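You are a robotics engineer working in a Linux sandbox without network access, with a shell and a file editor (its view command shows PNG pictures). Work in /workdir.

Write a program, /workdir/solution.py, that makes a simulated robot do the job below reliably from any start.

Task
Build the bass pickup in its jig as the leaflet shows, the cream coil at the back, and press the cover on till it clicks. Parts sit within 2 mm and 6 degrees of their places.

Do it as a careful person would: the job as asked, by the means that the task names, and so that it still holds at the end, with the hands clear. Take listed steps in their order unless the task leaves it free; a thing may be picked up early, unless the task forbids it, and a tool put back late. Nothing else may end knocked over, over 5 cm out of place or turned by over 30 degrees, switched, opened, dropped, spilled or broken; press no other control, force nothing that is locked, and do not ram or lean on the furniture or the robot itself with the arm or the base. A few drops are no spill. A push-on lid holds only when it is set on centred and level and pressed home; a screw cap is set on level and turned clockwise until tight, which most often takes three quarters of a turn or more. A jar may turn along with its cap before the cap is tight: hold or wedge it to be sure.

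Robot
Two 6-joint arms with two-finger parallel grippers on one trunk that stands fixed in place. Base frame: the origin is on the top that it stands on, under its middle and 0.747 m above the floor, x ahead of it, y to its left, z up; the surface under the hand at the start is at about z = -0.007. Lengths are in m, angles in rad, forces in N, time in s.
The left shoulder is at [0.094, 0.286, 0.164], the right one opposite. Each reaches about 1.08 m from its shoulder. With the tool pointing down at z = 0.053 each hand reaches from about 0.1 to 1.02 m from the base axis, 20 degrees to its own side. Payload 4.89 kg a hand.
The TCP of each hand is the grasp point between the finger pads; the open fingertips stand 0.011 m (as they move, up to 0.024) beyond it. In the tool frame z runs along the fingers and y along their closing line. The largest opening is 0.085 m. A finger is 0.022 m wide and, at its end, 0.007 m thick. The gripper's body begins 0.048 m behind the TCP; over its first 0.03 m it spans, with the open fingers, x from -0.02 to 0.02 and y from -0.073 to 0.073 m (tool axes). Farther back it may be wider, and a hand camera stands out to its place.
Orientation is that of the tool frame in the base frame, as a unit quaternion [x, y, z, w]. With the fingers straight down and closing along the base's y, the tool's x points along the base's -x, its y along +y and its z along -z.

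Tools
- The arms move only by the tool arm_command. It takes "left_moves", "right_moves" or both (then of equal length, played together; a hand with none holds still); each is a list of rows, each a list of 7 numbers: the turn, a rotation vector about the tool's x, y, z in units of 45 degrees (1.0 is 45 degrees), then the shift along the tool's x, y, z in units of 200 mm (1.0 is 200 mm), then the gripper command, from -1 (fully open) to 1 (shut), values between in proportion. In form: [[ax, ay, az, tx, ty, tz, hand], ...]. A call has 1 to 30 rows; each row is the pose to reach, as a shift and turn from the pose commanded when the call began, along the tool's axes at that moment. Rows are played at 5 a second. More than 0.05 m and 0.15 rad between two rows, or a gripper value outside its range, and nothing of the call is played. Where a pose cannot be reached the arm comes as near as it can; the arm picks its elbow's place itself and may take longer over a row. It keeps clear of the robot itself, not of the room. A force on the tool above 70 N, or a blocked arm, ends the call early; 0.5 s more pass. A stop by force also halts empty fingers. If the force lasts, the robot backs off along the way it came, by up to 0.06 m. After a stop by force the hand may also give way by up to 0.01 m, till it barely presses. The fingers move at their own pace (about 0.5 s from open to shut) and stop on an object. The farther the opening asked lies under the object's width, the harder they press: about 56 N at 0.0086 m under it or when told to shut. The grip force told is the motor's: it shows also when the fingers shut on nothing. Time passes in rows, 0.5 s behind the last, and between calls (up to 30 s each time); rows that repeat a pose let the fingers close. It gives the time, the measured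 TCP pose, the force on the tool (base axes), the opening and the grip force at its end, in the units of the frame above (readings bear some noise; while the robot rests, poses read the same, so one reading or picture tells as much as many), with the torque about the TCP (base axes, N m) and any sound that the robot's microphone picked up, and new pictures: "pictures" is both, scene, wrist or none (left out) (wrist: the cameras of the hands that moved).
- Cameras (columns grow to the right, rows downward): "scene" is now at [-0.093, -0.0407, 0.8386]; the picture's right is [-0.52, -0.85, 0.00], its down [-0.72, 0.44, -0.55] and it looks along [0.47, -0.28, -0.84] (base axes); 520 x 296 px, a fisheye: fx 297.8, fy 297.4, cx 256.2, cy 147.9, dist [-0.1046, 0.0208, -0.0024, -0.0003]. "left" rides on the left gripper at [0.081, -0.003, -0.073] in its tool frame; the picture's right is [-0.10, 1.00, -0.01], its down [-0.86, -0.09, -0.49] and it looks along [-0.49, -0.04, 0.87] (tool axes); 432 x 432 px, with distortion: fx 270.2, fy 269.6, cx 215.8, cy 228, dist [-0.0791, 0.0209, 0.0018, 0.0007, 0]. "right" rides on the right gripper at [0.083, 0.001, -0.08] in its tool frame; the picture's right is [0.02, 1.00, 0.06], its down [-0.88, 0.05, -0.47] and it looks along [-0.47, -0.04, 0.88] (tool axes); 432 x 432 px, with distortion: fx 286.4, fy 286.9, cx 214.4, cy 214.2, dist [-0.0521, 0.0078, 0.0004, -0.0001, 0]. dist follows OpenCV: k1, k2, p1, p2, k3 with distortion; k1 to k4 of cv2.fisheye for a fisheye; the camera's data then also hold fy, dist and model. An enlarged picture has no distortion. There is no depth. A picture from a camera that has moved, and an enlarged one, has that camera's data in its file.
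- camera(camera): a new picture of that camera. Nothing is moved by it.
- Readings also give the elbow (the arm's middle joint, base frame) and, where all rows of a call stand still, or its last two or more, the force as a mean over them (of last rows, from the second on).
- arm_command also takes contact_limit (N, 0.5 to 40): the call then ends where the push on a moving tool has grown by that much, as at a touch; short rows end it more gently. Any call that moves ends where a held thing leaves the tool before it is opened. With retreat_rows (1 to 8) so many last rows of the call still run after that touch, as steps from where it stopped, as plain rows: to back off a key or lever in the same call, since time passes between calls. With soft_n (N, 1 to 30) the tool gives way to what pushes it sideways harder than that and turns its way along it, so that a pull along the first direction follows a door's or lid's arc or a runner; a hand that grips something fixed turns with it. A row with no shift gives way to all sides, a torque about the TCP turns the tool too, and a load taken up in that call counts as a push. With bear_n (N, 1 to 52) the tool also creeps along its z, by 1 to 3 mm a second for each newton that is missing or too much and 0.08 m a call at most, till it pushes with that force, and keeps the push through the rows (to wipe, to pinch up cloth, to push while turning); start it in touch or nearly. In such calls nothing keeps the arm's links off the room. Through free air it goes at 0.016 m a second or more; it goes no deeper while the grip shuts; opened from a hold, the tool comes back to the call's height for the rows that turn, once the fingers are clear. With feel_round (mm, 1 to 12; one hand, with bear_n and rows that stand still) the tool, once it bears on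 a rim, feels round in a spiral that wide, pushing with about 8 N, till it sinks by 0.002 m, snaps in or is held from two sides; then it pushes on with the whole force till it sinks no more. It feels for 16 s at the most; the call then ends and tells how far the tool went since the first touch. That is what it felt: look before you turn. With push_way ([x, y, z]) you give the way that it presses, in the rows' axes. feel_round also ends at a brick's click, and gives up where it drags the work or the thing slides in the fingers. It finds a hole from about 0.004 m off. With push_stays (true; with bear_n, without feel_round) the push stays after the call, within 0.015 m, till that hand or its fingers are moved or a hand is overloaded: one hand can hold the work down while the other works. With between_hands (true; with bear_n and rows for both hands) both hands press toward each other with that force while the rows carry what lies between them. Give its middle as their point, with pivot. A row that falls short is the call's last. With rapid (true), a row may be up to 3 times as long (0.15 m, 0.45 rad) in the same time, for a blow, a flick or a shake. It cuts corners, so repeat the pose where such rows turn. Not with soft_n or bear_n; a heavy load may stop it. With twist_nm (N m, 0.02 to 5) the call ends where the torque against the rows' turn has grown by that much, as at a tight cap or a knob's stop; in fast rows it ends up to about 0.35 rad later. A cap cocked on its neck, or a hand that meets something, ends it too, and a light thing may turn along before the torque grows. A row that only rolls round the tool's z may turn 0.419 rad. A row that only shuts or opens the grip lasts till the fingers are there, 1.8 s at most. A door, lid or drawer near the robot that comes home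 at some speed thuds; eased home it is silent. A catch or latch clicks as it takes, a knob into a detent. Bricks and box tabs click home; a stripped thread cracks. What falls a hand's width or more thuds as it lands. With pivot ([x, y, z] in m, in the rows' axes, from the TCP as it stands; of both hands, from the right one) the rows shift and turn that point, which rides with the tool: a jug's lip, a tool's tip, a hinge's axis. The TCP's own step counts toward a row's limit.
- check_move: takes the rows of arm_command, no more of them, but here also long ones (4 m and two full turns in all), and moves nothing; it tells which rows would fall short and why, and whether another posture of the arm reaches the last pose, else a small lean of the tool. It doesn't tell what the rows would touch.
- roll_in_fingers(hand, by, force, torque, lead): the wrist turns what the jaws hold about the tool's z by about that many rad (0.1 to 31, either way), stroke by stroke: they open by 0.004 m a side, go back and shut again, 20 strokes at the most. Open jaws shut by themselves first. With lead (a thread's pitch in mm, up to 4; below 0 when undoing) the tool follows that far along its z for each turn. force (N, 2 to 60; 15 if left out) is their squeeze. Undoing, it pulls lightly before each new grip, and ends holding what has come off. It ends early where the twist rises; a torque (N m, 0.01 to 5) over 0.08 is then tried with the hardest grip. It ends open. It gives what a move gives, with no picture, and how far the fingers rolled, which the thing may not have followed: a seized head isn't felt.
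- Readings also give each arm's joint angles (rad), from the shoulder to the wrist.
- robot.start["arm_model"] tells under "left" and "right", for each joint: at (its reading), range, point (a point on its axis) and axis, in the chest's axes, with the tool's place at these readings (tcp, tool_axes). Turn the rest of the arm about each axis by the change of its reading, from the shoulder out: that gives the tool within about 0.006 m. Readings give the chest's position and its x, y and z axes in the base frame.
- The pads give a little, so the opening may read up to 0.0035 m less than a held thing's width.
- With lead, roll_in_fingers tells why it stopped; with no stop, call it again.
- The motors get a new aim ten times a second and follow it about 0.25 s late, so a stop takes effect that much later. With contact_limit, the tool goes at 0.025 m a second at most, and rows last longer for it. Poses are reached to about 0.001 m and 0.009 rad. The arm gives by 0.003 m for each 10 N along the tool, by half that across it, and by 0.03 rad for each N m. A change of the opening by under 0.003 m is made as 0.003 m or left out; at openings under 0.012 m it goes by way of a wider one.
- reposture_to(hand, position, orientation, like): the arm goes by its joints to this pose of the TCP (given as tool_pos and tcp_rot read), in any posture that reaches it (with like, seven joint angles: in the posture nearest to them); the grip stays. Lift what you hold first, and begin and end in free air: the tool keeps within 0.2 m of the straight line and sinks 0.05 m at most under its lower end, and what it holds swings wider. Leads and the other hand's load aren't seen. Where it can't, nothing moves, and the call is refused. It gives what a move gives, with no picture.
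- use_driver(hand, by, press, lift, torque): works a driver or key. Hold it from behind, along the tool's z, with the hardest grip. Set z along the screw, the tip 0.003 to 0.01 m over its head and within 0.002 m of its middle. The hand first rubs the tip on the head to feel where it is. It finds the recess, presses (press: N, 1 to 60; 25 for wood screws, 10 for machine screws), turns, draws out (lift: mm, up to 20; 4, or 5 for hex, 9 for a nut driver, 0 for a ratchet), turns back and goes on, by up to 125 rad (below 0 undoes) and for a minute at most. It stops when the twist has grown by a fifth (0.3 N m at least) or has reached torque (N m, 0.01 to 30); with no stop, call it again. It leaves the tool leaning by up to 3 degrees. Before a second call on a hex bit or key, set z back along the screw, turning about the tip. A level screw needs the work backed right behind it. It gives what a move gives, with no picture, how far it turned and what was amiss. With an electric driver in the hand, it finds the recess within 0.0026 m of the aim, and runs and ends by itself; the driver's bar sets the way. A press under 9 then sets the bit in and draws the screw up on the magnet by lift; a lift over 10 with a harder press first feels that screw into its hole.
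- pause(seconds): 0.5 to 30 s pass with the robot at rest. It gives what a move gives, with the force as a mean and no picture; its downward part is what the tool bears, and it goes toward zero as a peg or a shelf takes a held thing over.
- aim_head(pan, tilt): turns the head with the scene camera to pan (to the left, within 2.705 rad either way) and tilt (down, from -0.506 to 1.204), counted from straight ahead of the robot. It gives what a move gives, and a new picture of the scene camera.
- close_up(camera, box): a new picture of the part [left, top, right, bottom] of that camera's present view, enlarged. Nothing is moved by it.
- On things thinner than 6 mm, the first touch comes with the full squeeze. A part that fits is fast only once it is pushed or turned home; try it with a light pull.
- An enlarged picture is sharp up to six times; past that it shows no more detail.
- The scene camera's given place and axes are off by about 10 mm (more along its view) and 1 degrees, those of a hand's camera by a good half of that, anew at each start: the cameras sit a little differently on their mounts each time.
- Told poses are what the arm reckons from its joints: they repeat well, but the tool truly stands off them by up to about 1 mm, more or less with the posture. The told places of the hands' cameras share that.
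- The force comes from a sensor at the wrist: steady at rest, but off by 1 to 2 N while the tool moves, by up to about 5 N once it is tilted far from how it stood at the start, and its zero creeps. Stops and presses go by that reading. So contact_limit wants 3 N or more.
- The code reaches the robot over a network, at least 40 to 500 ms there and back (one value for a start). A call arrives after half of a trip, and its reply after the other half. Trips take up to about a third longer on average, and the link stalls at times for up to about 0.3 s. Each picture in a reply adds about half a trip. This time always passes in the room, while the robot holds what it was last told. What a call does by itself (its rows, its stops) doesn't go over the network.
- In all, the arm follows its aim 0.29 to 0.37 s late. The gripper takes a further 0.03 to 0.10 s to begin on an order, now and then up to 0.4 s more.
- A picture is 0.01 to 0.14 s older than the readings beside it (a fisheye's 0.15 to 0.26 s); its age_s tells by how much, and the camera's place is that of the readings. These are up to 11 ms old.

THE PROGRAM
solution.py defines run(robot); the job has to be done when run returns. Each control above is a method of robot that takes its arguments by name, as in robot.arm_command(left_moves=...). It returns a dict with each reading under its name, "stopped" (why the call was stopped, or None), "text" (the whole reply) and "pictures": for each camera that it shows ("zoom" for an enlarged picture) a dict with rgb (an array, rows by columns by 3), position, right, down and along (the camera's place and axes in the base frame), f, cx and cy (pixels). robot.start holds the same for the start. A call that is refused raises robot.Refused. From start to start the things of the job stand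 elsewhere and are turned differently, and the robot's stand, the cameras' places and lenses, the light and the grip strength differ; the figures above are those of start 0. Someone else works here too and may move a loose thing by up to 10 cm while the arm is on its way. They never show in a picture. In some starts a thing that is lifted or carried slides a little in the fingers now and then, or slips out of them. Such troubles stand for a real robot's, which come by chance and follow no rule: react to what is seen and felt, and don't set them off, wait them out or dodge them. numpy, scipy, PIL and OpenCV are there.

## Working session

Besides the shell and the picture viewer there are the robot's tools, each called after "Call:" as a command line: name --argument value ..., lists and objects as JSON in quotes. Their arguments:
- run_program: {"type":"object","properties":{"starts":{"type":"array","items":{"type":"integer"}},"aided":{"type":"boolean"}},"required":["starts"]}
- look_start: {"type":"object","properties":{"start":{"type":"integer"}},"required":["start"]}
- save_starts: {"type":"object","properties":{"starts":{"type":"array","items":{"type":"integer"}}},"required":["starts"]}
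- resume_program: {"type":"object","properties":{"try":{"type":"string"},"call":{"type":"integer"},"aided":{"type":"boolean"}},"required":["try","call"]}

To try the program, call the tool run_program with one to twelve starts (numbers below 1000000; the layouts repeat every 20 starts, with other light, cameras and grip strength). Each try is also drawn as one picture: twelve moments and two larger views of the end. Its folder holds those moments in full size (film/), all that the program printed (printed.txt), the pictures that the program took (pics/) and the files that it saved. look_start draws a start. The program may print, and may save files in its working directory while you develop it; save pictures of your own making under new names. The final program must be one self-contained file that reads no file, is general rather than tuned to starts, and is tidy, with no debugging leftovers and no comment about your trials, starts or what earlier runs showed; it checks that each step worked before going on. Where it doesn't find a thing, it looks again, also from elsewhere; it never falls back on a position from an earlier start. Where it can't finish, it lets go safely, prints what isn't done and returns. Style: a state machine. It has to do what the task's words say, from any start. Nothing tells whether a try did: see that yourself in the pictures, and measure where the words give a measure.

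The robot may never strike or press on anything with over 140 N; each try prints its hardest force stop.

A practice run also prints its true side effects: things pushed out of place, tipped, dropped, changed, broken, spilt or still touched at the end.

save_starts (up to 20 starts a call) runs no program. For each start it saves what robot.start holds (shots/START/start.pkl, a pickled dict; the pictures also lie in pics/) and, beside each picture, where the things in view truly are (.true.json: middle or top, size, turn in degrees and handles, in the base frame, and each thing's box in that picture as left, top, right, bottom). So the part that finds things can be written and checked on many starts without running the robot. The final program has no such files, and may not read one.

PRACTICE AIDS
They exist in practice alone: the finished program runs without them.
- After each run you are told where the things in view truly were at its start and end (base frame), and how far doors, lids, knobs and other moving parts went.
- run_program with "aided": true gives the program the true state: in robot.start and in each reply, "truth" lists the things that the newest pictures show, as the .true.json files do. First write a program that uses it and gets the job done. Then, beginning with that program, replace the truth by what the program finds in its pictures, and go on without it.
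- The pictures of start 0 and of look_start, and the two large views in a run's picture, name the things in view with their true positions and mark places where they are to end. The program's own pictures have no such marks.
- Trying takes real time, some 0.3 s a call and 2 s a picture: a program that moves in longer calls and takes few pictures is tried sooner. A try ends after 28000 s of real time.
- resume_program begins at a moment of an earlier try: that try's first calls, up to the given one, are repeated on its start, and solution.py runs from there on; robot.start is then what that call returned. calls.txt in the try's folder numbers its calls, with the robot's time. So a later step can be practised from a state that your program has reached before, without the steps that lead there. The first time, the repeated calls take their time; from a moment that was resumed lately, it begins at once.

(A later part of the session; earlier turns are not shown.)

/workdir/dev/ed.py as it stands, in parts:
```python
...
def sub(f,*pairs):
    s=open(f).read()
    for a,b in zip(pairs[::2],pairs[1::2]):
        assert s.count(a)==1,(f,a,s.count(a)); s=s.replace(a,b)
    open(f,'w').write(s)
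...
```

```bash
cd /workdir/dev; sed -n 1,430p src/e_job.py
```

```text
# ---------------------------------------------------------------- measuring

def find_jig(views, middle, reach, yaws):
    """Fits a jig of nominal size, which may seem nearer or farther than it is; gives pose and agreement."""
    shape, fits = jig_shape(1.0), [(shift(*middle), 0.0)]
    for rough in scan(views, shape, FLAT, middle, reach, 1.5, yaws, 4):
        guesses = [pose @ shift(x, y) @ turn(z=yaw)
                   for pose in along_sight(rough, views[0], np.arange(-0.12, 0.121, 0.015))
                   for x, y, yaw in product(range(-6, 7, 2), range(-4, 5, 1), (-0.02, 0.02))]
        fits.append(best_fit(views, shape, [rough] + guesses, (10, 10, 20, 0.02, 0.02, 0.1)))
    return max(fits, key=lambda fit: fit[1])


def back_side_first(views, pose):
    """Turns a jig's pose so that its red tab is at the back. If no tab shows, the back is away from the robot."""
    shape = jig_shape(1.0)

    def evidence(option):
        tones = [view.tone(shape, option) for view in views]
        return max((tone[0] - tone[1] for tone in tones if tone is not None), default=0.2) + 0.1 * option[0, 1]

    return max(pose, pose @ turn(z=PI), key=evidence)


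def solve_mount(sights, rough, scale):
    """From (view, fitted jig) pairs: the jig's pose, the kit's scale, the camera's correction, the miss in pixels."""
    points = np.array(list(product((-55, 0, 55), (-35, 35), (-3, 7))), float)

    def unpack(values):
        return shift(*values[:3]) @ turn(z=values[3]), scale or values[4], step_pose(values[5:])

    def misses(values):
        jig, size, correction = unpack(values)
        seen = [view.project(apply(view.camera @ inv(view.told @ correction) @ jig, points * size))
                - view.project(apply(fitted, points)) for view, fitted in sights]
        return np.r_[np.ravel(seen), values[5:] / [8, 8, 8, 0.02, 0.02, 0.02], values[4] - 1]

    start = np.r_[place(rough), heading(rough), 1, np.zeros(6)]
    solution = least_squares(misses, least_squares(misses, start).x, loss="cauchy", x_scale="jac")
    return (*unpack(solution.x), np.median(np.abs(solution.fun)))


def alike(first, second):
    step = pose_step(inv(first) @ second)
    return norm(step[:3]) < 10 and abs(first[:3, 1] @ second[:3, 1]) > 0.85


def holds(thing, leans):
    """Tool poses in which the fingers can shut on a thing, each as (awkwardness, pose, the thing's width)."""
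    frame = thing.pose
    if not thing.upright:
        frame = frame @ (inv(LYING) if thing.kind.is_pole else turn(x=-np.copysign(PI / 2, frame[2, 1])))
    long, short, top = np.abs(frame[:3, :3].T @ thing.pose[:3, :3]).round() @ thing.kind.shape.half
    if long == short:
        ways = product(np.arange(0, 2 * PI, PI / 12), [0], [short], [0])
    else:
        ways = [*product((0, PI), [0], [short], [offset for offset in range(-32, 33, 8) if abs(offset) < long + 5]),
                *product((-PI / 2, PI / 2), [0], [long], (0, -7, 7, -10, 10)),
                *product((-PI / 2, PI / 2), (-3.6 / long, 3.6 / long), [long], (-8, 8))]
    deepest = min(thing.kind.depth, 2 * top - 1.3 if thing.upright or thing.kind.is_pole else 0.65 * top)
    for (yaw, skew, half, offset), lean, depth in product(ways, leans, {deepest, min(deepest, 4.3)}):
        over_equator = depth < deepest and half == top
        low_corner_misses = offset * lean > 0 and abs(offset) + 11 > long + short - half
        if not (over_equator or low_corner_misses):
            tips = frame @ turn(z=yaw + skew) @ shift(offset, 0, top - depth + 8 * abs(np.sin(lean))) @ turn(y=lean)
            cost = abs(offset) / 8 + 4 * (abs(lean) + (half > short)) + 2 * (skew != 0) + 1.2 * (deepest - depth)
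            yield cost, tips @ DOWN @ shift(z=-fingertip(2 * half)), 2 * half


def pinched_axis(hold):
    """Which of a held part's axes runs from finger to finger."""
    return np.abs(hold[1, :3]).argmax()


def squared_hold(hold):
    """A part's pose in the tool frame once the shut fingers have centred and squared it."""
    across = hold[:3, pinched_axis(hold)]
    squaring = Rotation.align_vectors((0, np.sign(across[1]), 0), across)[0].as_matrix()
    return pose_of((hold[0, 3], 0, hold[2, 3]), squaring @ hold[:3, :3])


# ---------------------------------------------------------------- the job

SEARCH_HEIGHT = 20.0   # the jig is looked for about so far over the top, till its height is measured
LOOK_HEIGHT = 75.0     # the first look at a part is from this far over its grasp
CARRY_HEIGHT = 46.0    # what travels stays this far over the board, or over the top that it came from
MOST_VISITS = 80       # of one state for one step
SHUFFLES = (           # where a part is offered to its seat, in turn
    (0, 0), (0, 0), (0.5, 0), (-0.5, 0), (0, 0), (0, -0.4), (0, 0.4), (0.4, -0.4),
    (0, 0), (0.9, 0), (-0.9, 0), (-0.4, -0.4), (0, 1), (0, -1), (1.4, 0), (-1.4, 0))
ROUND = 4              # so many offers end with feeling round for the seat, and then with measuring anew
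CALIBRATION_STATIONS = (    # the tool's yaw, roll and pitch, its offset from the jig along x and y, its distance
    (PI / 2, 0, 0, -15, 0, 130), (PI / 2, 0, 0, -15, -60, 110), (PI / 2, 0, 0, -15, 0, 65), (0, -0.5, 0, -15, 0, 90),
    (0, 0, 0, -15, -65, 100), (0, 0, 0.4, -15, 0, 80), (0, 0, 0, -15, 65, 100), (0, 0.5, 0, -15, 0, 90),
    (-PI / 2, 0, 0.5, -15, 0, 80), (-PI / 2, 0, -0.3, -15, 0, 100), (-PI / 2, 0, 0, 60, 0, 150),
    (-PI / 2, 0, 0, -55, 0, 190), (-PI / 2, 0, 0, -15, 60, 110), (-PI / 2, 0, 0, -15, 0, 65))
PRESS_PLACES = (0, -25, 25)    # along the cover, in turn
PITCH = 0.96           # of the hand that takes a lying pole to stand it up


class Job:
    """The state machine: each state is a method that returns the next one."""

    def __init__(self, robot):
        self.robot = robot
        self.arms = [Arm(robot, "right"), Arm(robot, "left")]
        self.arm = None                # the arm that is not parked
        self.bench = None
        self.head_correction, self.head_cast = np.eye(4), 0.0
        self.target = None             # the thing being fetched
        self.hold = None               # its pose in the tool frame
        self.gap = 0.0                 # the room between each finger and it on the way down
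        self.first_view = None
        self.lifts = 0                 # how often any part was lifted
        self.offers = 0                # how often the held part was offered to its seat
        self.reviewed = False
        self.last_seen = None          # where a part went missing
        self.unswept = []              # places still to be searched with a hand camera
        self.misses = []               # sightings that a closer look did not bear out
        self.failed_grasps = []
        self.visits = Counter()

    def run(self):
        state = self.clear
        while state:
            self.visits[state] += 1
            note('STATE', state.__name__, self.step.name if self.bench and self.step else '')  # DEV
            try:
                state = state() if self.visits[state] <= MOST_VISITS else self.give_up
            except (self.robot.Refused, ValueError):
                note('  REFUSAL', __import__('traceback').format_exc())  # DEV
                state = self.recover

    @property
    def step(self):
        return next((step for step in self.bench.steps if not step.done), None)

    @property
    def seat(self):
        return self.bench.jig @ self.step.seat

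    @property
    def width(self):
        """That of the target between the fingers."""
        return 2 * self.target.kind.shape.half[pinched_axis(self.hold)]

    @property
    def over_seat(self):
        """How much higher than its seat the held target is."""
        return (self.arm.pose @ self.hold)[2, 3] - self.seat[2, 3]

    # ---- helpers

    def head_views(self, pan=0.0, tilt=1.1):
        """Enlarged views that together cover the top in front of the robot."""
        lens = self.robot.aim_head(pan=pan, tilt=tilt)["pictures"]["scene"]
        middles = apply(inv(camera_pose(lens)), list(product((130, 430), (300, 0, -300), [0])))
        replies = [self.robot.close_up(camera="scene", box=zoom_box(lens, middle, 370)) for middle in middles]
        return [View(reply["pictures"]["zoom"], self.head_correction) for reply in replies]

    def use(self, arm):
        """Makes this the working arm, or with None parks both."""
        if arm is not self.arm:
            if self.arm:
                self.withdraw()
                self.arm.park()
            self.arm = arm
            if arm:
                arm.swing(*place(self.bench.pose)[:2])
                if not arm.calibrated:
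                    self.calibrate(self.bench.pose, self.bench.scale)
                self.bench.jig = at_height(self.bench.jig, arm.jig_height or self.bench.jig[2, 3])

    def calibrate(self, rough, scale=None):
        """Looks at the jig from many sides to learn how the arm's camera sits; gives the jig's pose and scale."""
        arm, sights = self.arm, []
        for yaw, roll, pitch, *offset in CALIBRATION_STATIONS:
            attitude = turn(z=arm.outward * yaw) @ turn(arm.outward * roll, pitch) @ DOWN
            arm.move(shift(*place(rough)) @ attitude @ shift(*np.multiply(offset, (1, arm.outward, -1))))
            view = arm.look(place(rough), 160 if sights else 240)
            pose, mark = self.sight_jig(view, rough)
            keep('sight', view, 'jig', 1.0, pose, mark)  # DEV
            if mark > 0.5:
                rough = rough if sights else at_height(levelled(pose), rough[2, 3])
                sights.append((view, pose))
        if len(sights) < 9:
            return None
        jig, scale, correction, miss = solve_mount(sights, rough, scale)
        note('  CAL', arm.side, place(jig), heading(jig), 'scale', scale * 100, pose_step(correction) * MR, 'miss', miss)  # DEV
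        if miss > 2:
            return None
        arm.correction, arm.cast = correction, colour_cast([view for view, _ in sights])
        arm.calibrated, arm.jig_height = True, jig[2, 3]
        note('  cast', arm.cast)  # DEV
        return jig, scale

    def sight_jig(self, view, rough):
        """Where a jig of nominal size would have to be to look like the one in the view."""
        if self.bench is None:
            return find_jig([view], place(rough), 35, heading(rough) + np.array([-0.04, 0, 0.04]))
        jig, offsets = self.bench.jig, np.arange(-14, 14.1, 1.0)
        guesses = [pose @ shift(x, y) for pose in along_sight(jig, view, (-0.04, 0, 0.04))
                   for x, y in product(offsets, offsets)]
        pose, mark = best_fit([view], self.bench.assembly, [jig] + guesses, (10, 10, 10, 0.02, 0.02, 0.05))
        return along_sight(pose, view, [1 / self.bench.scale - 1])[0], mark

    def track_jig(self, screen):
        """Measures the jig anew, past a thing (pose, shape) that hides some of it; tells whether it showed."""
        bench = self.bench
        view = self.arm.look(place(bench.jig), 150, [(screen[0], screen[1].blocks + [[-1], [1]])])
        guesses = [bench.jig @ shift(x, y) for x, y in product(range(-5, 6), repeat=2)]
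        pose, mark = best_fit([view], bench.assembly, [bench.jig] + guesses, (3, 3, 0.01, 0.0002, 0.0002, 0.02), 2)
        note('  jig', pose_step(inv(bench.pose) @ pose) * MR, mark)  # DEV
        keep('jig', view, bench.assembly, bench.scale, pose, mark)  # DEV
        if mark < 0.33:
            return False
        bench.jig = at_height(levelled(pose), bench.jig[2, 3])
        return True

    def doubt(self, thing):
        """What speaks against a sighting: its place among look-alikes, and closer looks in vain."""
        x, y, _ = place(inv(self.bench.pose) @ thing.pose) / self.bench.scale
        on_leaflet = y > 205 and abs(x) < 320
        on_label = -295 < x < -170 and -118 < y < -95
        on_jig = abs(x) < 55 and abs(y) < 35
        on_robot = apart(thing.pose, FLAT) < 55 or any(apart(thing.pose, shift(*arm.base)) < 100 for arm in self.arms)
        in_vain = sum(miss.kind is thing.kind and apart(miss.pose, thing.pose) < 8 for miss in self.misses)
        return 0.3 * on_leaflet + 0.2 * on_robot + 0.1 * (on_label or on_jig) + 0.15 * in_vain

    def catalogue(self, views):
        """Lists the parts that are still needed as the head camera shows them."""
        bench = self.bench
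        needed = Counter(step.kind for step in bench.steps if not step.done)
        bench.loose = []
        for view in views:
            view.camera = view.told @ self.head_correction
            view.screens, view.cast = bench.screens, self.head_cast
        for kind in sorted(needed, key=lambda kind: -kind.shape.half.prod()):
            things = bench.sightings(views, kind, (290, 0, bench.board_top), (290, 430), 100 if kind.is_pole else 50)
            for thing in things:
                thing.mark -= self.doubt(thing)
            rank = 0
            for thing in sorted(things, key=lambda thing: -thing.mark):
                if (rank < needed[kind] + 2 * kind.is_pole and thing.mark > (0.33 if rank < needed[kind] else 0.45)
                        and not bench.is_taken(thing, bench.loose, views[0])):
                    thing.likely, rank = rank < needed[kind], rank + 1
                    bench.loose.append(thing)
                    note('  seen', kind.name, place(thing.pose), np.degrees(heading(thing.pose)), thing.upright, thing.mark)  # DEV

    def spot(self, view, kind, middle, reach):
        """The best fit of a kind of part in an area of a hand camera's view, leaving out the other known things."""
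        bench, best = self.bench, Thing(kind, shift(*middle), 0.0)
        others = [thing for thing in bench.loose if thing is not self.target and thing.likely]
        near = bench.sightings([view], kind, middle, reach, 12)
        for seen in [seen for seen in near if not bench.is_taken(seen, others, view)][:4]:
            lying = is_lying_pole(kind.shape, seen.pose)
            farthest = 0.1 if kind.is_pole else 0.02    # a pole may stand behind what it seems to stand on
            poses = along_sight(seen.pose, view, [0] if lying else np.arange(-0.1, farthest + 0.001, 0.01))
            guesses = [shift(x, y) @ pose for pose in poses for x, y in product(range(-2, 3), repeat=2)]
            pose, _ = best_fit([view], kind.shape, [seen.pose] + guesses, level_spread(seen.pose, 0.01 if lying else 3))
            fit = Thing(kind, pose, kind.mark(view, pose))
            if fit.mark > best.mark and kind.has_colour(view, pose) and not bench.is_taken(fit, others, view):
                best = fit
        return best

    def notice(self, view, spot):
        """Lists the part for this step if the view shows one resting near the spot; tells whether it does."""
        thing = self.spot(view, self.step.kind, place(at_height(spot, self.bench.board_top)), 75)
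        note('  swept', place(spot), place(thing.pose), thing.mark)  # DEV
        believed = thing.mark - self.doubt(thing) / 2 > SURE - 0.08
        if believed:
            self.bench.loose.append(thing)
        return believed

    def triangulate(self, thing, first, second):
        """A thing's pose from two views. If it rests on a known surface, that tells its height better than they do."""
        shape, views = thing.kind.shape, [first, second]
        if thing.askew:
            return tidied(shape, refine(views, shape, thing.pose, (1, 1, 1, 0.02, 0.02, 0.02)))
        guesses = along_sight(thing.pose, first, np.r_[0, -0.1:0.101:0.003])
        if is_lying_pole(shape, thing.pose):
            guesses.extend(thing.pose @ LYING_NUDGES)
        elif not thing.kind.is_pole:
            guesses += [guess @ shift(x) for guess in guesses for x in range(-4, 5)]
        pose, mark = best_fit(views, shape, guesses, level_spread(thing.pose, 3))
        rested = self.bench.settle(shape, pose, place(first.camera))
        rested = refine(views, shape, rested, level_spread(rested, 0.01))
        note('  tri', pose[2, 3] - rested[2, 3], mark, agreement(views, shape, rested))  # DEV
        if abs(rested[2, 3] - pose[2, 3]) < 1.8 or agreement(views, shape, rested) > mark - 0.03:
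            pose = rested
        if not thing.kind.is_pole:
            tilts = [guess @ turn(y=angle) for guess in along_sight(pose, first, np.r_[0, -0.06:0.061:0.004])
                     for angle in np.r_[0, -0.5:0.51:0.02]]
            tilted, tilted_mark = best_fit(views, shape, tilts, (3, 3, 3, 0.05, 0.1, 0.1))
            if tilted_mark > mark + 0.08 and norm(tilted[2, :3] - pose[2, :3]) > 0.07:
                note('  TILTED', pose_step(inv(pose) @ tilted) * MR, tilted_mark)  # DEV
                pose = tilted
        return refine([second], shape, pose, level_spread(pose, 0.01))

    def grasps(self, arm, leans):
        """Ways to take the target, as (cost, tool pose, gap), the best first."""
        thing, options = self.target, []
        for (cost, pose, width), gap in product(holds(thing, leans), (5, 2.5)):
            if arm.may_reach(pose) and width + 2 * gap < WIDE_OPEN - 2:
                room = self.bench.clearance(arm, pose, width + 2 * gap, thing)
                cost += (max(0, 6 - room) + 3 * max(0, 2 - room) + 1.2 * (5 - gap) + 0.2 * abs(arm.roll(pose))
                         + 3 * sum(alike(pose, failed) for failed in self.failed_grasps))
                options.append((cost, pose, gap))
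        return sorted(options, key=lambda option: option[0])

    def plan_grasp(self):
        """Picks an arm and a hold for the target that are within reach; tells whether there is one."""
        for leans, dearest in (((0,), 12), ((0, -0.3, 0.3, -0.55, 0.55), 40)):
            for arm in sorted(self.arms, key=lambda arm: arm is not self.arm):
                refused = []
                for cost, pose, gap in self.grasps(arm, leans):
                    if cost > dearest or any(norm(pose_step(inv(pose) @ other)[3:]) < 0.24 for other in refused):
                        continue
                    self.use(arm)
                    above, near = self.approach(pose)
                    if arm.calibrated and arm.can_reach(*self.route(above), near, pose):
                        self.hold, self.gap = inv(pose) @ self.target.pose, gap
                        note('  plan', arm.side, 'cost', cost, 'gap', gap, 'yaw', np.degrees(heading(pose)), 'lean', pose[2, 0], 'refused', len(refused))  # DEV
                        return True
                    refused.append(pose)
        return False

    def approach(self, grasp):
        """The two poses by which the hand comes to a grasp."""
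        near = grasp @ shift(z=-self.target.kind.depth - 22)
        return at_height(near, grasp[2, 3] + LOOK_HEIGHT), near

    def overlook(self, spot, aside=0, roll=0):
        """A wide view of a place on the board, from a hand that stands so far aside; None if it can't get there."""
        arm = self.arm
        arm.width = WIDE_OPEN
        for lean in (0, -0.45):
            stations = [at_height(levelled(spot), self.bench.board_top) @ turn(z=yaw) @ turn(y=lean) @ DOWN
                        @ shift(-30, aside, -150) for yaw in np.arange(0, 2 * PI, PI / 3)]
            for station in sorted(stations, key=lambda pose: abs(arm.roll(pose) - roll)):
                if (arm.may_reach(station) and self.bench.clearance(arm, station, WIDE_OPEN) > 15
                        and arm.can_reach(*self.route(station)) and arm.move(*self.route(station))):
                    return arm.look((*place(spot)[:2], self.bench.board_top + 15), 210, self.bench.screens)
        return None

    def hub(self, z):
        """The tool's pose over the jig at this height."""
        return pose_of(place(at_height(self.bench.pose, z)), DOWN)

    def route(self, goal):
        """Waypoints to a pose, by way of the jig when that is no great detour."""
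        hub = self.hub(max(goal[2, 3], self.arm.pose[2, 3]))
        if min(apart(self.arm.pose, hub), apart(hub, goal), apart(self.arm.pose, goal)) < 100:
            return [goal]
        return [hub, goal]

    def lift(self, below):
        """Raises the tool till what reaches so far below it may travel."""
        return self.arm.rise_to(self.bench.board_top + CARRY_HEIGHT + below, stride=15)

    def holding(self):
        return self.hold is not None and self.arm.width < self.width and abs(self.arm.opening - self.width) < 3

    def measure_hold(self):
        """Measures how the target sits in the fingers; tells whether it showed."""
        arm, kind = self.arm, self.target.kind
        held = arm.pose @ self.hold
        view = arm.look(place(held), kind.field)
        shares = (0, -0.01, -0.02)    # nothing slides up: what seems a little nearer only looks larger than it is
        stills = [refine([view], kind.shape, guess, (0.3, 0.3, 0.05, 0.002, 0.003, 0.005))
                  for guess in along_sight(held, view, shares)]
        still_mark, share, still = max((agreement([view], kind.shape, fit), share, fit)
                                       for share, fit in zip(shares, stills))
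        pinch = arm.pose @ shift(z=fingertip(self.width) - kind.depth / 2)
        slid = [pinch @ shift(x, 0, z) @ turn(y=angle) @ inv(pinch) @ held
                for x, z, angle in product(range(-10, 11), range(-4, 9), np.arange(-0.3, 0.31, 0.03))]
        pose, mark = best_fit([view], kind.shape, [held] + slid, (1.5, 0.3, 1.5, 0.004, 0.04, 0.005), prior=held)
        note('  hold still', pose_step(inv(held) @ still) * MR, still_mark, 'free', pose_step(inv(held) @ pose) * MR, mark)  # DEV
        slide = pose_step(inv(still) @ pose)
        slight = norm(slide[:3]) < 1.8 and abs(slide[4]) < 0.03
        if slight and mark > still_mark:
            still = still @ shift(y=slide[1]) @ turn(z=slide[5])
        if mark < still_mark + (0.15 if slight else 0.07):
            still = along_sight(still, view, [-share])[0]
            pose = still @ shift((inv(still) @ held)[0, 3] / 2)    # one view tells lengthwise no better than the grasp
        else:  # DEV
            note('  SLID')  # DEV
        keep('hold', view, kind.name, self.bench.scale, pose, mark)  # DEV
        self.hold = inv(arm.pose) @ pose
        return mark > 0.45

    def correct_hold(self, higher):
        """A touch has shown the held part to be so much higher than it looked: it is nearer along the line of sight."""
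        arm = self.arm
        held = arm.pose @ self.hold
        sight = place(arm.pose @ arm.mount @ arm.correction) - place(held)
        note('  CORRECTED', higher)  # DEV
        self.hold = inv(arm.pose) @ shift(*sight * 0.8 * higher / sight[2]) @ held

    def facing(self, frame, tool):
        """A tool pose given in a frame that may be turned end for end, whichever suits the wrist."""
        return min((frame @ turn(z=yaw) @ tool for yaw in (0, PI)), key=lambda pose: abs(self.arm.roll(pose)))

    def tool_for_seat(self, height, shuffle=(0, 0)):
        """The aim that holds the target so high over its seat. A turn finer than the arm can make is left out."""
        arm = self.arm
        goal = self.facing(self.seat @ shift(*shuffle, height), inv(self.hold))
        if norm(pose_step(inv(arm.pose) @ goal)[3:]) > 0.01:
            return goal
        foot = apply(self.hold, (0, 0, -self.step.kind.shape.half[2]))
        return pose_of(apply(goal, foot) - arm.pose[:3, :3] @ foot, arm.aim)

    def let_go(self):
        self.arm.grip(self.width + 7)
        self.arm.move(self.arm.aim @ shift(z=-20), stride=8)
        self.lift(25)

    def feel(self, tool):
        """Lowers the hand till it touches; gives its height over this pose."""
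        self.arm.move(shift(z=-3.5) @ tool, stride=2, contact_limit=4)
        note('  felt', self.arm.pose[2, 3] - tool[2, 3])  # DEV
        return self.arm.pose[2, 3] - tool[2, 3]

    def withdraw(self):
        """Takes the hand back to over the jig, where it is free to rise, and up from there."""
        if self.arm and self.bench:
            self.lift(50)
            self.arm.width = WIDE_OPEN
```

```bash
cd /workdir/dev; sed -n 430,840p src/e_job.py
```

```text
            self.arm.width = WIDE_OPEN
            self.arm.move(self.hub(self.arm.pose[2, 3]), self.hub(PARK_HEIGHT - 100))

    def find_stage(self, radius, attitudes):
        """A free spot on the board where the hand can take these poses, given from the spot; None without one."""
        arm, bench, asked = self.arm, self.bench, 0
        spots = bench.free_spots(radius)
        for spot in sorted(spots, key=lambda spot: apart(spot, arm.pose) + 0.5 * apart(spot, bench.pose)):
            stages = [spot @ turn(z=yaw) for yaw in np.arange(0, 2 * PI, PI / 6)]
            for stage in sorted(stages, key=lambda stage: abs(arm.roll(stage @ attitudes[0]))):
                poses = [stage @ attitude for attitude in attitudes]
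                if all(arm.may_reach(pose) and bench.clearance(arm, pose, self.width + 8) > 2 for pose in poses):
                    if arm.can_reach(*self.route(at_height(poses[0], arm.pose[2, 3])), *poses):
                        note('  stage', place(stage), np.degrees(heading(stage)), asked)  # DEV
                        return stage
                    asked += 1
                    if asked > 60:
                        return None
        return None

    def lower_onto(self, goal):
        """Carries the held part over to a tool pose and lowers it till it touches; tells whether it is still held."""
        arm = self.arm
        if arm.move(*self.route(at_height(goal, max(arm.pose[2, 3], goal[2, 3] + 8))), stride=25):
            if arm.move(shift(z=5) @ goal, stride=5, contact_limit=8):
                arm.move(shift(z=-3) @ goal, stride=1.5, contact_limit=3)
        return self.holding()

    # ---- states

    def clear(self):
        """Swings both arms out of the head camera's view."""
        for arm in self.arms:
            arm.park()
        return self.find_bench

    def find_bench(self):
        """Finds the jig with the head camera, then measures it and both cameras' errors."""
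        self.use(None)
        again = self.visits[self.find_bench] - 1
        views = self.head_views(0.2 * np.sin(2 * again), 1.1 - 0.02 * again)
        rough, mark = find_jig(views, np.array([300, 0, SEARCH_HEIGHT]), (280, 400), np.arange(0, PI, 0.06))
        note('  rough', place(rough), heading(rough), mark)  # DEV
        if mark < 0.6:
            return self.find_bench
        rough = back_side_first(views, rough)
        self.arm = self.arms[again % 2]
        self.arm.swing(*place(rough)[:2])
        share = (SEARCH_HEIGHT - rough[2, 3]) / (rough[2, 3] - views[0].camera[2, 3])
        measured = self.calibrate(levelled(along_sight(rough, views[0], [share])[0]))
        if measured is None:
            return self.find_bench
        self.bench = Bench(*measured)
        self.last_seen = self.bench.pose
        seeming = along_sight(rough, views[0], [self.bench.scale - 1])[0]
        self.head_correction = inv(views[0].told) @ self.bench.pose @ inv(seeming) @ views[0].told
        note('  head', pose_step(self.head_correction) * MR)  # DEV
        self.head_cast = colour_cast([central_view(views, rough)])
        self.catalogue(views)
        return self.choose

    def survey(self):
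        """Looks over the whole top anew with the head camera."""
        self.use(None)
        again = self.visits[self.survey] - 1
        self.catalogue(self.head_views(0.1 * np.sin(2 * again)))
        return self.choose

    def search(self):
        """Looks from two sides for a part that has fallen or sits badly, however it may lie."""
        self.use(self.arm or self.arms[0])
        bench, kind = self.bench, self.step.kind
        roll = 1.5 * np.sin(2 * self.visits[self.search] - 2)
        views = [view for view in (self.overlook(self.last_seen, aside, roll) for aside in (-45, 45)) if view]
        things = bench.fallen(views, kind, place(at_height(self.last_seen, bench.board_top + 22)), 70)
        thing = max(things, key=lambda thing: thing.mark - self.doubt(thing) / 5, default=Thing(kind, self.seat, 0))
        note('  FALLEN', place(inv(bench.jig) @ thing.pose), (inv(bench.jig) @ thing.pose)[:3, 2], thing.mark)  # DEV
        [keep('fallen', view, kind.name, bench.scale, thing.pose, thing.mark) for view in views]  # DEV
        any_lost = self.lifts > sum(step.done for step in bench.steps)
        if thing.mark - self.doubt(thing) / 5 < SURE + (-0.08 if any_lost else 0.07):
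            if any(self.notice(view, self.last_seen) for view in views):
                return self.choose
            may_be_seated = apart(self.last_seen, self.seat) < 20 and not self.visits[self.verify]
            return self.verify if may_be_seated else self.survey
        if norm(place(thing.pose) - place(self.seat)) < 2 and self.visits[self.press] < self.visits[self.grasp]:
            return self.verify
        self.target, self.first_view, self.last_seen = thing, views[0], thing.pose
        bench.loose.append(thing)
        return self.grasp

    def sweep(self):
        """Searches the whole top with a hand camera, beginning where the part was last seen."""
        self.use(self.arm or self.arms[0])
        if self.visits[self.sweep] == 1:
            spots = [shift(x, y) for x, y in product(range(60, 541, 120), range(-360, 361, 120))]
            self.unswept = sorted(spots, key=lambda spot: apart(spot, self.last_seen))
        while self.unswept:
            spot = self.unswept.pop(0)
            view = self.overlook(spot)
            if view and self.notice(view, spot):
                return self.choose
        return self.give_up

    def choose(self):
        """Picks the part for the next step; one that lies in the way on the jig comes first."""
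        if self.step is None:
            return self.finish
        if self.reviewed and self.step.kind.is_pole and not self.visits[self.verify]:    # the review has doubted it
            return self.verify
        things = [thing for thing in self.bench.loose if thing.kind is self.step.kind]
        if things:
            in_the_way = [thing for thing in things if thing.likely and apart(thing.pose, self.bench.jig) < 55]
            self.target = max(in_the_way or things, key=lambda thing: thing.mark)
            return self.locate
        tries = self.visits[self.grasp]
        looks = (self.survey, 1 + tries), (self.search, 1 + tries), (self.survey, 2 + tries), (self.verify, 1)
        return next((state for state, times in looks if self.visits[state] < times), self.sweep)

    def locate(self):
        """Takes a first close look at the target, and one from another angle if it doesn't show."""
        thing, bench = self.target, self.bench
        if not self.plan_grasp():
            return self.pass_over
        arm, kind = self.arm, thing.kind
        arm.width = self.width + 45
        above, _ = self.approach(thing.pose @ inv(self.hold))
        steeper = at_height(above @ shift(x=-45), above[2, 3])
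        free = bench.clearance(arm, steeper, arm.width) > 8 and arm.can_reach(*self.route(steeper))
        for station in (steeper, above) if free else (above,):
            if not arm.move(*self.route(station)):
                return self.pass_over
            self.first_view = arm.look(place(thing.pose), kind.field + 40, bench.screens)
            seen = self.spot(self.first_view, kind, place(thing.pose) - (0, 0, kind.shape.rise(thing.pose)), 25)
            note('  first', place(seen.pose) - place(thing.pose), seen.upright, seen.mark)  # DEV
            keep('first', self.first_view, kind.name, bench.scale, seen.pose, seen.mark)  # DEV
            if seen.mark > SURE - 0.05:
                break
        else:
            self.failed_grasps.append(thing.pose @ inv(self.hold))
            return self.pass_over
        moved = apart(seen.pose, thing.pose)
        thing.pose, thing.likely = seen.pose, True
        return self.locate if moved > 15 else self.grasp

    def pass_over(self):
        """The target is not where it seemed to be, or out of reach."""
        self.misses.append(self.target)
        self.bench.loose.remove(self.target)
        if self.arm:
            self.lift(25)
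        if self.target.fallen:
            return self.search
        if self.target.mark < 0.62:
            return self.choose
        self.last_seen = self.target.pose
        return self.survey

    def grasp(self):
        """Measures the target from just over it, and takes it."""
        thing, bench = self.target, self.bench
        if not self.plan_grasp():
            return self.pass_over
        arm, kind = self.arm, thing.kind
        arm.width = self.width + 2 * self.gap + 14
        above, near = self.approach(thing.pose @ inv(self.hold))
        if not arm.move(*self.route(above), near, stride=20):
            return self.pass_over
        view = arm.look(place(thing.pose), kind.field, bench.screens)
        pose = self.triangulate(thing, self.first_view, view)
        mark = kind.mark(view, pose)
        note('  second', place(pose), 'moved', place(pose) - place(thing.pose), 'foot', pose[2, 3] - kind.shape.rise(pose) - self.bench.board_top, 'uv', place(inv(self.bench.pose) @ pose)[:2] / self.bench.scale, mark)  # DEV
        keep('second', view, kind.name, bench.scale, pose, mark)  # DEV
        believed = mark > SURE - 0.1 * thing.fallen and kind.has_colour(view, pose)
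        if believed and not bench.is_taken(Thing(kind, pose, mark)):
            thing.pose = pose
        elif not thing.fallen:
            self.failed_grasps.append(thing.pose @ inv(self.hold))
            return self.pass_over
        goal = thing.pose @ inv(self.hold)
        arm.grip(self.width + 2 * self.gap)
        arm.move(goal, stride=4, contact_limit=5)
        if norm(place(arm.pose) - place(goal)) < kind.depth / 2:
            arm.grip(self.width - kind.squeeze)
        if not self.holding():
            note('  GRASP FAILED')  # DEV
            self.failed_grasps.append(goal)
            self.let_go()
            return self.pass_over if thing.fallen else self.locate
        if kind.is_pole and thing.upright:    # being round, it faces whichever way the hand does
            thing.pose = pose_of(place(thing.pose), levelled(arm.pose))
        self.hold, self.offers, arm.clicked = squared_hold(inv(arm.pose) @ thing.pose), 0, False
        self.lifts += 1
        bench.loose.remove(thing)
        if thing.askew:
            arm.move(arm.aim @ shift(z=-kind.shape.half[2]), stride=3, contact_limit=8)
        self.lift(arm.pose[2, 3] - max(thing.pose[2, 3] - kind.shape.rise(thing.pose), bench.board_top))
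        if not self.holding():
            return self.dropped
        off_middle = abs(apply(inv(self.hold), (0, 0, fingertip(self.width)))[0])
        if self.width != 2 * kind.shape.half[1] or off_middle > 20:
            return self.set_down
        return self.carry if thing.upright else self.stand_up

    def stand_up(self):
        """Lays a lying pole on a free spot, takes it there with the hand pitched, and sets it down on its end."""
        arm, kind = self.arm, self.target.kind
        radius, _, half = kind.shape.half
        self.lift(26)
        if self.hold[0, 2] > 0:
            self.hold = self.hold @ turn(x=PI)
        lying = shift(z=radius) @ LYING
        pitched = [shift(half - 6.2, 0, 1.2) @ turn(y=angle) @ DOWN @ shift(11, 0, -fingertip(self.width))
                   for angle in np.linspace(0, PITCH, 8)]
        slant_hold = inv(pitched[-1]) @ lying
        raising = [shift(z=half + 14) @ turn(y=angle) @ inv(slant_hold) for angle in np.linspace(PI / 2, 0, 7)]
        beyond = shift(z=half - 3) @ turn(y=-0.05) @ inv(slant_hold)
        stage = self.find_stage(30, [lying @ inv(self.hold), pitched[4], pitched[-1], raising[3], beyond])
        if stage is None:
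            return self.set_down
        if not self.lower_onto(stage @ lying @ inv(self.hold)):
            return self.dropped
        stage = shift(z=np.clip((arm.pose @ self.hold)[2, 3] - radius - stage[2, 3], -0.6, 0.6)) @ stage
        arm.grip(self.width + 5)
        if arm.move(*[stage @ shift(z=1) @ pose for pose in pitched]):
            arm.move(stage @ shift(z=-0.3) @ pitched[-1])
            arm.grip(self.width - kind.squeeze)
        self.hold = squared_hold(inv(arm.pose) @ stage @ lying)
        if not (self.holding() and arm.move(*[stage @ pose for pose in raising], stride=10) and self.holding()):
            return self.dropped
        self.measure_hold()
        if not self.lower_onto(stage @ shift(z=half) @ inv(self.hold)):
            return self.dropped
        return self.release

    def set_down(self):
        """Puts the held part on a free spot, to be taken anew. One that lay on its side is leant over to fall flat."""
        thing, shape = self.target, self.target.kind.shape
        self.lift(40)
        goal, rests = thing.pose @ inv(self.hold), [FLAT if thing.upright else LYING]
        if not (thing.upright or thing.kind.is_pole):
            rests = [turn(x=np.copysign(roll, thing.pose[2, 1])) for roll in (0.7, 0.85)]
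        for rest in rests:
            attitude = shift(z=shape.rise(rest)) @ rest @ inv(self.hold)
            stage = self.find_stage(shape.half.max() + 12, [shift(z=4) @ attitude])
            if stage is not None:
                goal = stage @ attitude
                break
        return self.release if self.lower_onto(goal) else self.dropped

    def release(self):
        """Leaves the held part where it has been lowered."""
        thing, held = self.target, self.arm.pose @ self.hold
        thing.pose = levelled(held) @ (LYING if is_lying_pole(thing.kind.shape, held) else FLAT)
        thing.mark, thing.fallen, self.last_seen = 1.0, False, held
        self.bench.loose.append(thing)
        self.let_go()
        return self.verify if self.offers == len(SHUFFLES) else self.locate

    def carry(self):
        """Brings the held part to over its seat, and measures both there."""
        arm, kind = self.arm, self.target.kind
        over = self.tool_for_seat(kind.entry + 14)
        arm.move(at_height(over, max(over[2, 3], arm.pose[2, 3])), stride=25)
        if self.holding() and self.measure_hold() and self.track_jig((arm.pose @ self.hold, kind.shape)):
            arm.move(self.tool_for_seat(kind.entry + 7), stride=8)
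            arm.move(self.tool_for_seat(kind.entry + 3), stride=3, contact_limit=5)
            return self.insert if self.holding() else self.dropped
        return self.set_down if self.holding() else self.dropped

    def insert(self):
        """Lowers the held part into its seat by touch. Where it stops short, it is offered a little aside next."""
        arm, kind = self.arm, self.target.kind
        shuffle = SHUFFLES[self.offers]
        self.offers += 1
        last_of_round = self.offers % ROUND == 0
        if arm.move(self.tool_for_seat(kind.entry + 1.5, shuffle), stride=3, contact_limit=6):
            lowest = max(0, kind.depth - kind.proud) - 0.5    # the fingertips let it go no deeper
            arm.move(self.tool_for_seat(lowest, shuffle), stride=2, contact_limit=kind.push)
        rim = kind.entry * self.bench.scale
        if last_of_round and abs(self.over_seat - rim) < 0.9:
            note('  FEEL', place(inv(self.seat) @ arm.pose @ self.hold))  # DEV
            arm.feel_round(kind.push)
        short = self.over_seat
        note('  inserted', place(inv(self.seat) @ arm.pose @ self.hold), 'REFUSED' * int(short > kind.guided))  # DEV
        if short < kind.guided or (kind.snaps and arm.clicked) or not self.holding():
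            self.let_go()
            return self.verify
        late = rim - short
        if -6 < late < -0.9 or 2 < late < 4:
            self.correct_hold(late)
        raised = shift(z=max(late, 0) + 4) @ arm.aim
        arm.move(raised, raised @ turn(z=0.025 * (-1) ** self.offers), stride=5)    # so that the wrist settles anew
        if not self.holding():
            return self.dropped
        if self.offers == len(SHUFFLES):
            return self.set_down
        return self.carry if late < -0.9 or last_of_round else self.insert

    def verify(self):
        """Looks whether a part sits in the seat."""
        self.use(self.arm or self.arms[0])
        arm, kind = self.arm, self.step.kind
        station = self.facing(self.seat, shift(z=kind.shape.half[2] + 48) @ DOWN)
        arm.move(at_height(station, max(station[2, 3], self.bench.board_top + 75)))
        arm.grip(WIDE_OPEN)
        self.track_jig((self.seat, kind.shape))
        seat = self.seat
        view = arm.look(place(seat) + (0, 0, kind.shape.half[2]), kind.field, self.bench.screens)
        if kind.is_pole:
            guesses, spread = [seat @ shift(z=z) for z in np.arange(0, 14, 0.5)], (0.1, 0.1, 5, 0.003, 0.003, 0.003)
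        else:
            guesses = [seat @ shift(z=z) @ turn(y=angle) for z, angle in product(range(7), np.r_[0, -0.09:0.1:0.03])]
            spread = (0.5, 0.5, 3, 0.01, 0.03, 0.02)
        pose, mark = best_fit([view], kind.shape, guesses, spread, prior=seat)
        miss = pose_step(inv(seat) @ pose)
        note('  VERIFY', self.step.name, miss * MR, mark, kind.has_colour(view, pose))  # DEV
        keep('verify', view, kind.name, self.bench.scale, pose, mark)  # DEV
        shown = mark > SURE and kind.has_colour(view, pose)
        home = shown and norm(miss[:2]) < 1.5 and abs(miss[2]) < 1 and norm(miss[3:]) < 0.03
        self.target = Thing(kind, pose if home else seat, 1.0, likely=shown)
        return self.accept if home and not kind.snaps else self.press

    def press(self):
        """Feels with the shut fingers how high the part stands and pushes it home, the cover till it clicks."""
        arm, kind, turns = self.arm, self.step.kind, self.visits[self.press]
        along = PRESS_PLACES[(turns - 1) % len(PRESS_PLACES)] if kind.snaps else 0
        tool = self.facing(self.seat @ shift(along, 0, kind.shape.half[2]), DOWN @ shift(z=-fingertip(0)))
        arm.grip(0)
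        arm.move(shift(z=kind.entry + 4) @ tool, stride=15)
        height = self.feel(tool)
        for force in (25, 40, 52) if kind.snaps else (12, 25):
            if (-2.2 if kind.snaps else 1) < height < kind.guided + 0.5 and (self.target.likely or not kind.is_pole):
                arm.command([arm.aim] * 12, bear_n=force)
                arm.aim = shift(z=-0.4 * force) @ arm.pose    # the arm has given way by about so much
                arm.move(shift(z=6) @ arm.pose, stride=4)
                height = self.feel(tool)
            if kind.snaps and arm.clicked:
                break
        note('  PRESSED', height, arm.clicked)  # DEV
        arm.move(shift(z=20) @ arm.aim, stride=10)
        self.lift(25)
        if kind.snaps and arm.clicked:
            return self.accept
        if height < -2.2:
            return self.survey
        if kind.snaps and height < (kind.guided if turns % len(PRESS_PLACES) else 1.2):
            return self.press if turns < 3 * len(PRESS_PLACES) else self.give_up
        self.last_seen = self.seat
        return self.accept if height < 1.2 else self.search

    def accept(self):
        """Ticks the step off and notes how its part sits."""
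        step = self.step
        miss = pose_step(inv(self.seat) @ self.target.pose)
        step.offset = step.offset @ shift(*np.clip(miss[:2] / 2, -0.3, 0.3)) @ turn(z=np.clip(miss[5], -0.01, 0.01))
        step.done = True
        self.bench.refresh()
        self.visits.clear()
        self.last_seen = self.bench.jig
        return self.review if self.step and self.step.kind.snaps and not self.reviewed else self.choose

    def review(self):
        """Looks whether all poles still sit in their holes, before the cover goes on."""
        arm, bench = self.arm, self.bench
        self.reviewed = True
        arm.move(self.facing(bench.jig, shift(z=90) @ DOWN @ shift(-25)))
        arm.grip(WIDE_OPEN)
        view = arm.look(place(bench.jig) + (0, 0, 24), 100)
        tones = {step: view.tone(step.kind.shape, bench.jig @ step.seat) for step in bench.steps if step.kind.is_pole}
        warmths = {step: tone[0] - tone[2] for step, tone in tones.items() if tone is not None}
        for step, warmth in warmths.items():    # an empty hole shows copper or brass
            like_the_rest = warmth < np.median(list(warmths.values())) + 0.19
            step.done = like_the_rest and step.kind.has_colour(view, bench.jig @ step.seat)
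            note('  review', step.done, tones[step] - view.board.mean(), 'MISSING' * (not step.done))  # DEV
        bench.refresh()
        return self.choose

    def dropped(self):
        """The part has left the fingers."""
        self.last_seen = self.arm.pose @ self.hold
        self.let_go()
        return self.search

    def recover(self):
        """A call was refused or a fit broke down: frees the hand and takes stock anew."""
        if self.bench is None:
            return self.find_bench
        return self.set_down if self.arm and self.holding() else self.survey

    def finish(self):
        self.withdraw()
        print("The pickup is built and its cover has clicked home.")

    def give_up(self):
        """Puts down what is held, clears the hand and tells what is left."""
        with suppress(self.robot.Refused, ValueError):
            if self.arm and self.holding():
                self.set_down()
                self.let_go()
            self.withdraw()
        if self.bench:
            print("Not done:", ", ".join(step.name for step in self.bench.steps if not step.done))
        else:
            print("Nothing is done: the jig was not found.")


def run(robot):
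    robot = Counting(robot)  # DEV
    Job(robot).run()
```

```bash
cd /workdir/dev; cat > /tmp/e.py <<'EOF'
from ed import *
sub('e_job.py','''        """The part has left the fingers."""
''','''        """The part has left the fingers."""
        print(f"The {self.target.kind.name} has slipped out of the fingers; looking for it.")
''')
EOF
PYTHONPATH=. python /tmp/e.py; python build.py final; python lint.py; grep -n "DEV\|note(\|keep(\|open(\|pickle\|truth\|Counting" ../solution.py; sed -n 1,40p ../solution.py; grep -n "Kind(" ../solution.py; cp ../solution.py /tmp/solution_final_036.py
```

```text
1778 lines
undefined set()
"""Builds the bass pickup in its jig: magnet, cream coil, black coil, eight poles, cover.

The head camera tells roughly where things lie. The hand cameras, calibrated on the jig, measure
each part by fitting its edges: before the grasp, in the fingers and in its seat.
Lengths are in mm and angles in rad. A pose is a 4 x 4 matrix, in the base frame unless told.
"""
from collections import Counter
from contextlib import suppress
from dataclasses import dataclass
from itertools import product

import cv2
import numpy as np
from numpy.linalg import inv, norm
from scipy import fft, ndimage
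from scipy.optimize import least_squares
from scipy.spatial.transform import Rotation

PI = np.pi
SIGNS = (-1, 1)


# ---------------------------------------------------------------- poses

def shift(x=0.0, y=0.0, z=0.0):
    pose = np.eye(4)
    pose[:3, 3] = x, y, z
    return pose


def turn(x=0.0, y=0.0, z=0.0):
    pose = np.eye(4)
    pose[:3, :3] = cv2.Rodrigues(np.array([x, y, z], float))[0]
    return pose


def pose_of(place, rotation):
    pose = shift(*place)
    pose[:3, :3] = rotation[:3, :3]
    return pose
808:    magnet = Kind("magnet", magnet_shape(scale), brightness=(-3, 0.15), redness=(-0.3, 0.3), tint=0.35,
810:    cream = Kind("cream coil", coil, brightness=(0, 3), redness=(-0.3, 0.35), tint=0.6,
812:    black = Kind("black coil", coil, brightness=(-3, 0.15), redness=(-0.3, 0.35), tint=0.45,
814:    pole = Kind("pole", Pole(scale), brightness=(-0.7, 3), redness=(-0.27, 0.2), tint=0.36,
816:    cover = Kind("cover", cover_shape(scale), brightness=(-3, 3), redness=(0.3, 3), tint=3,
```

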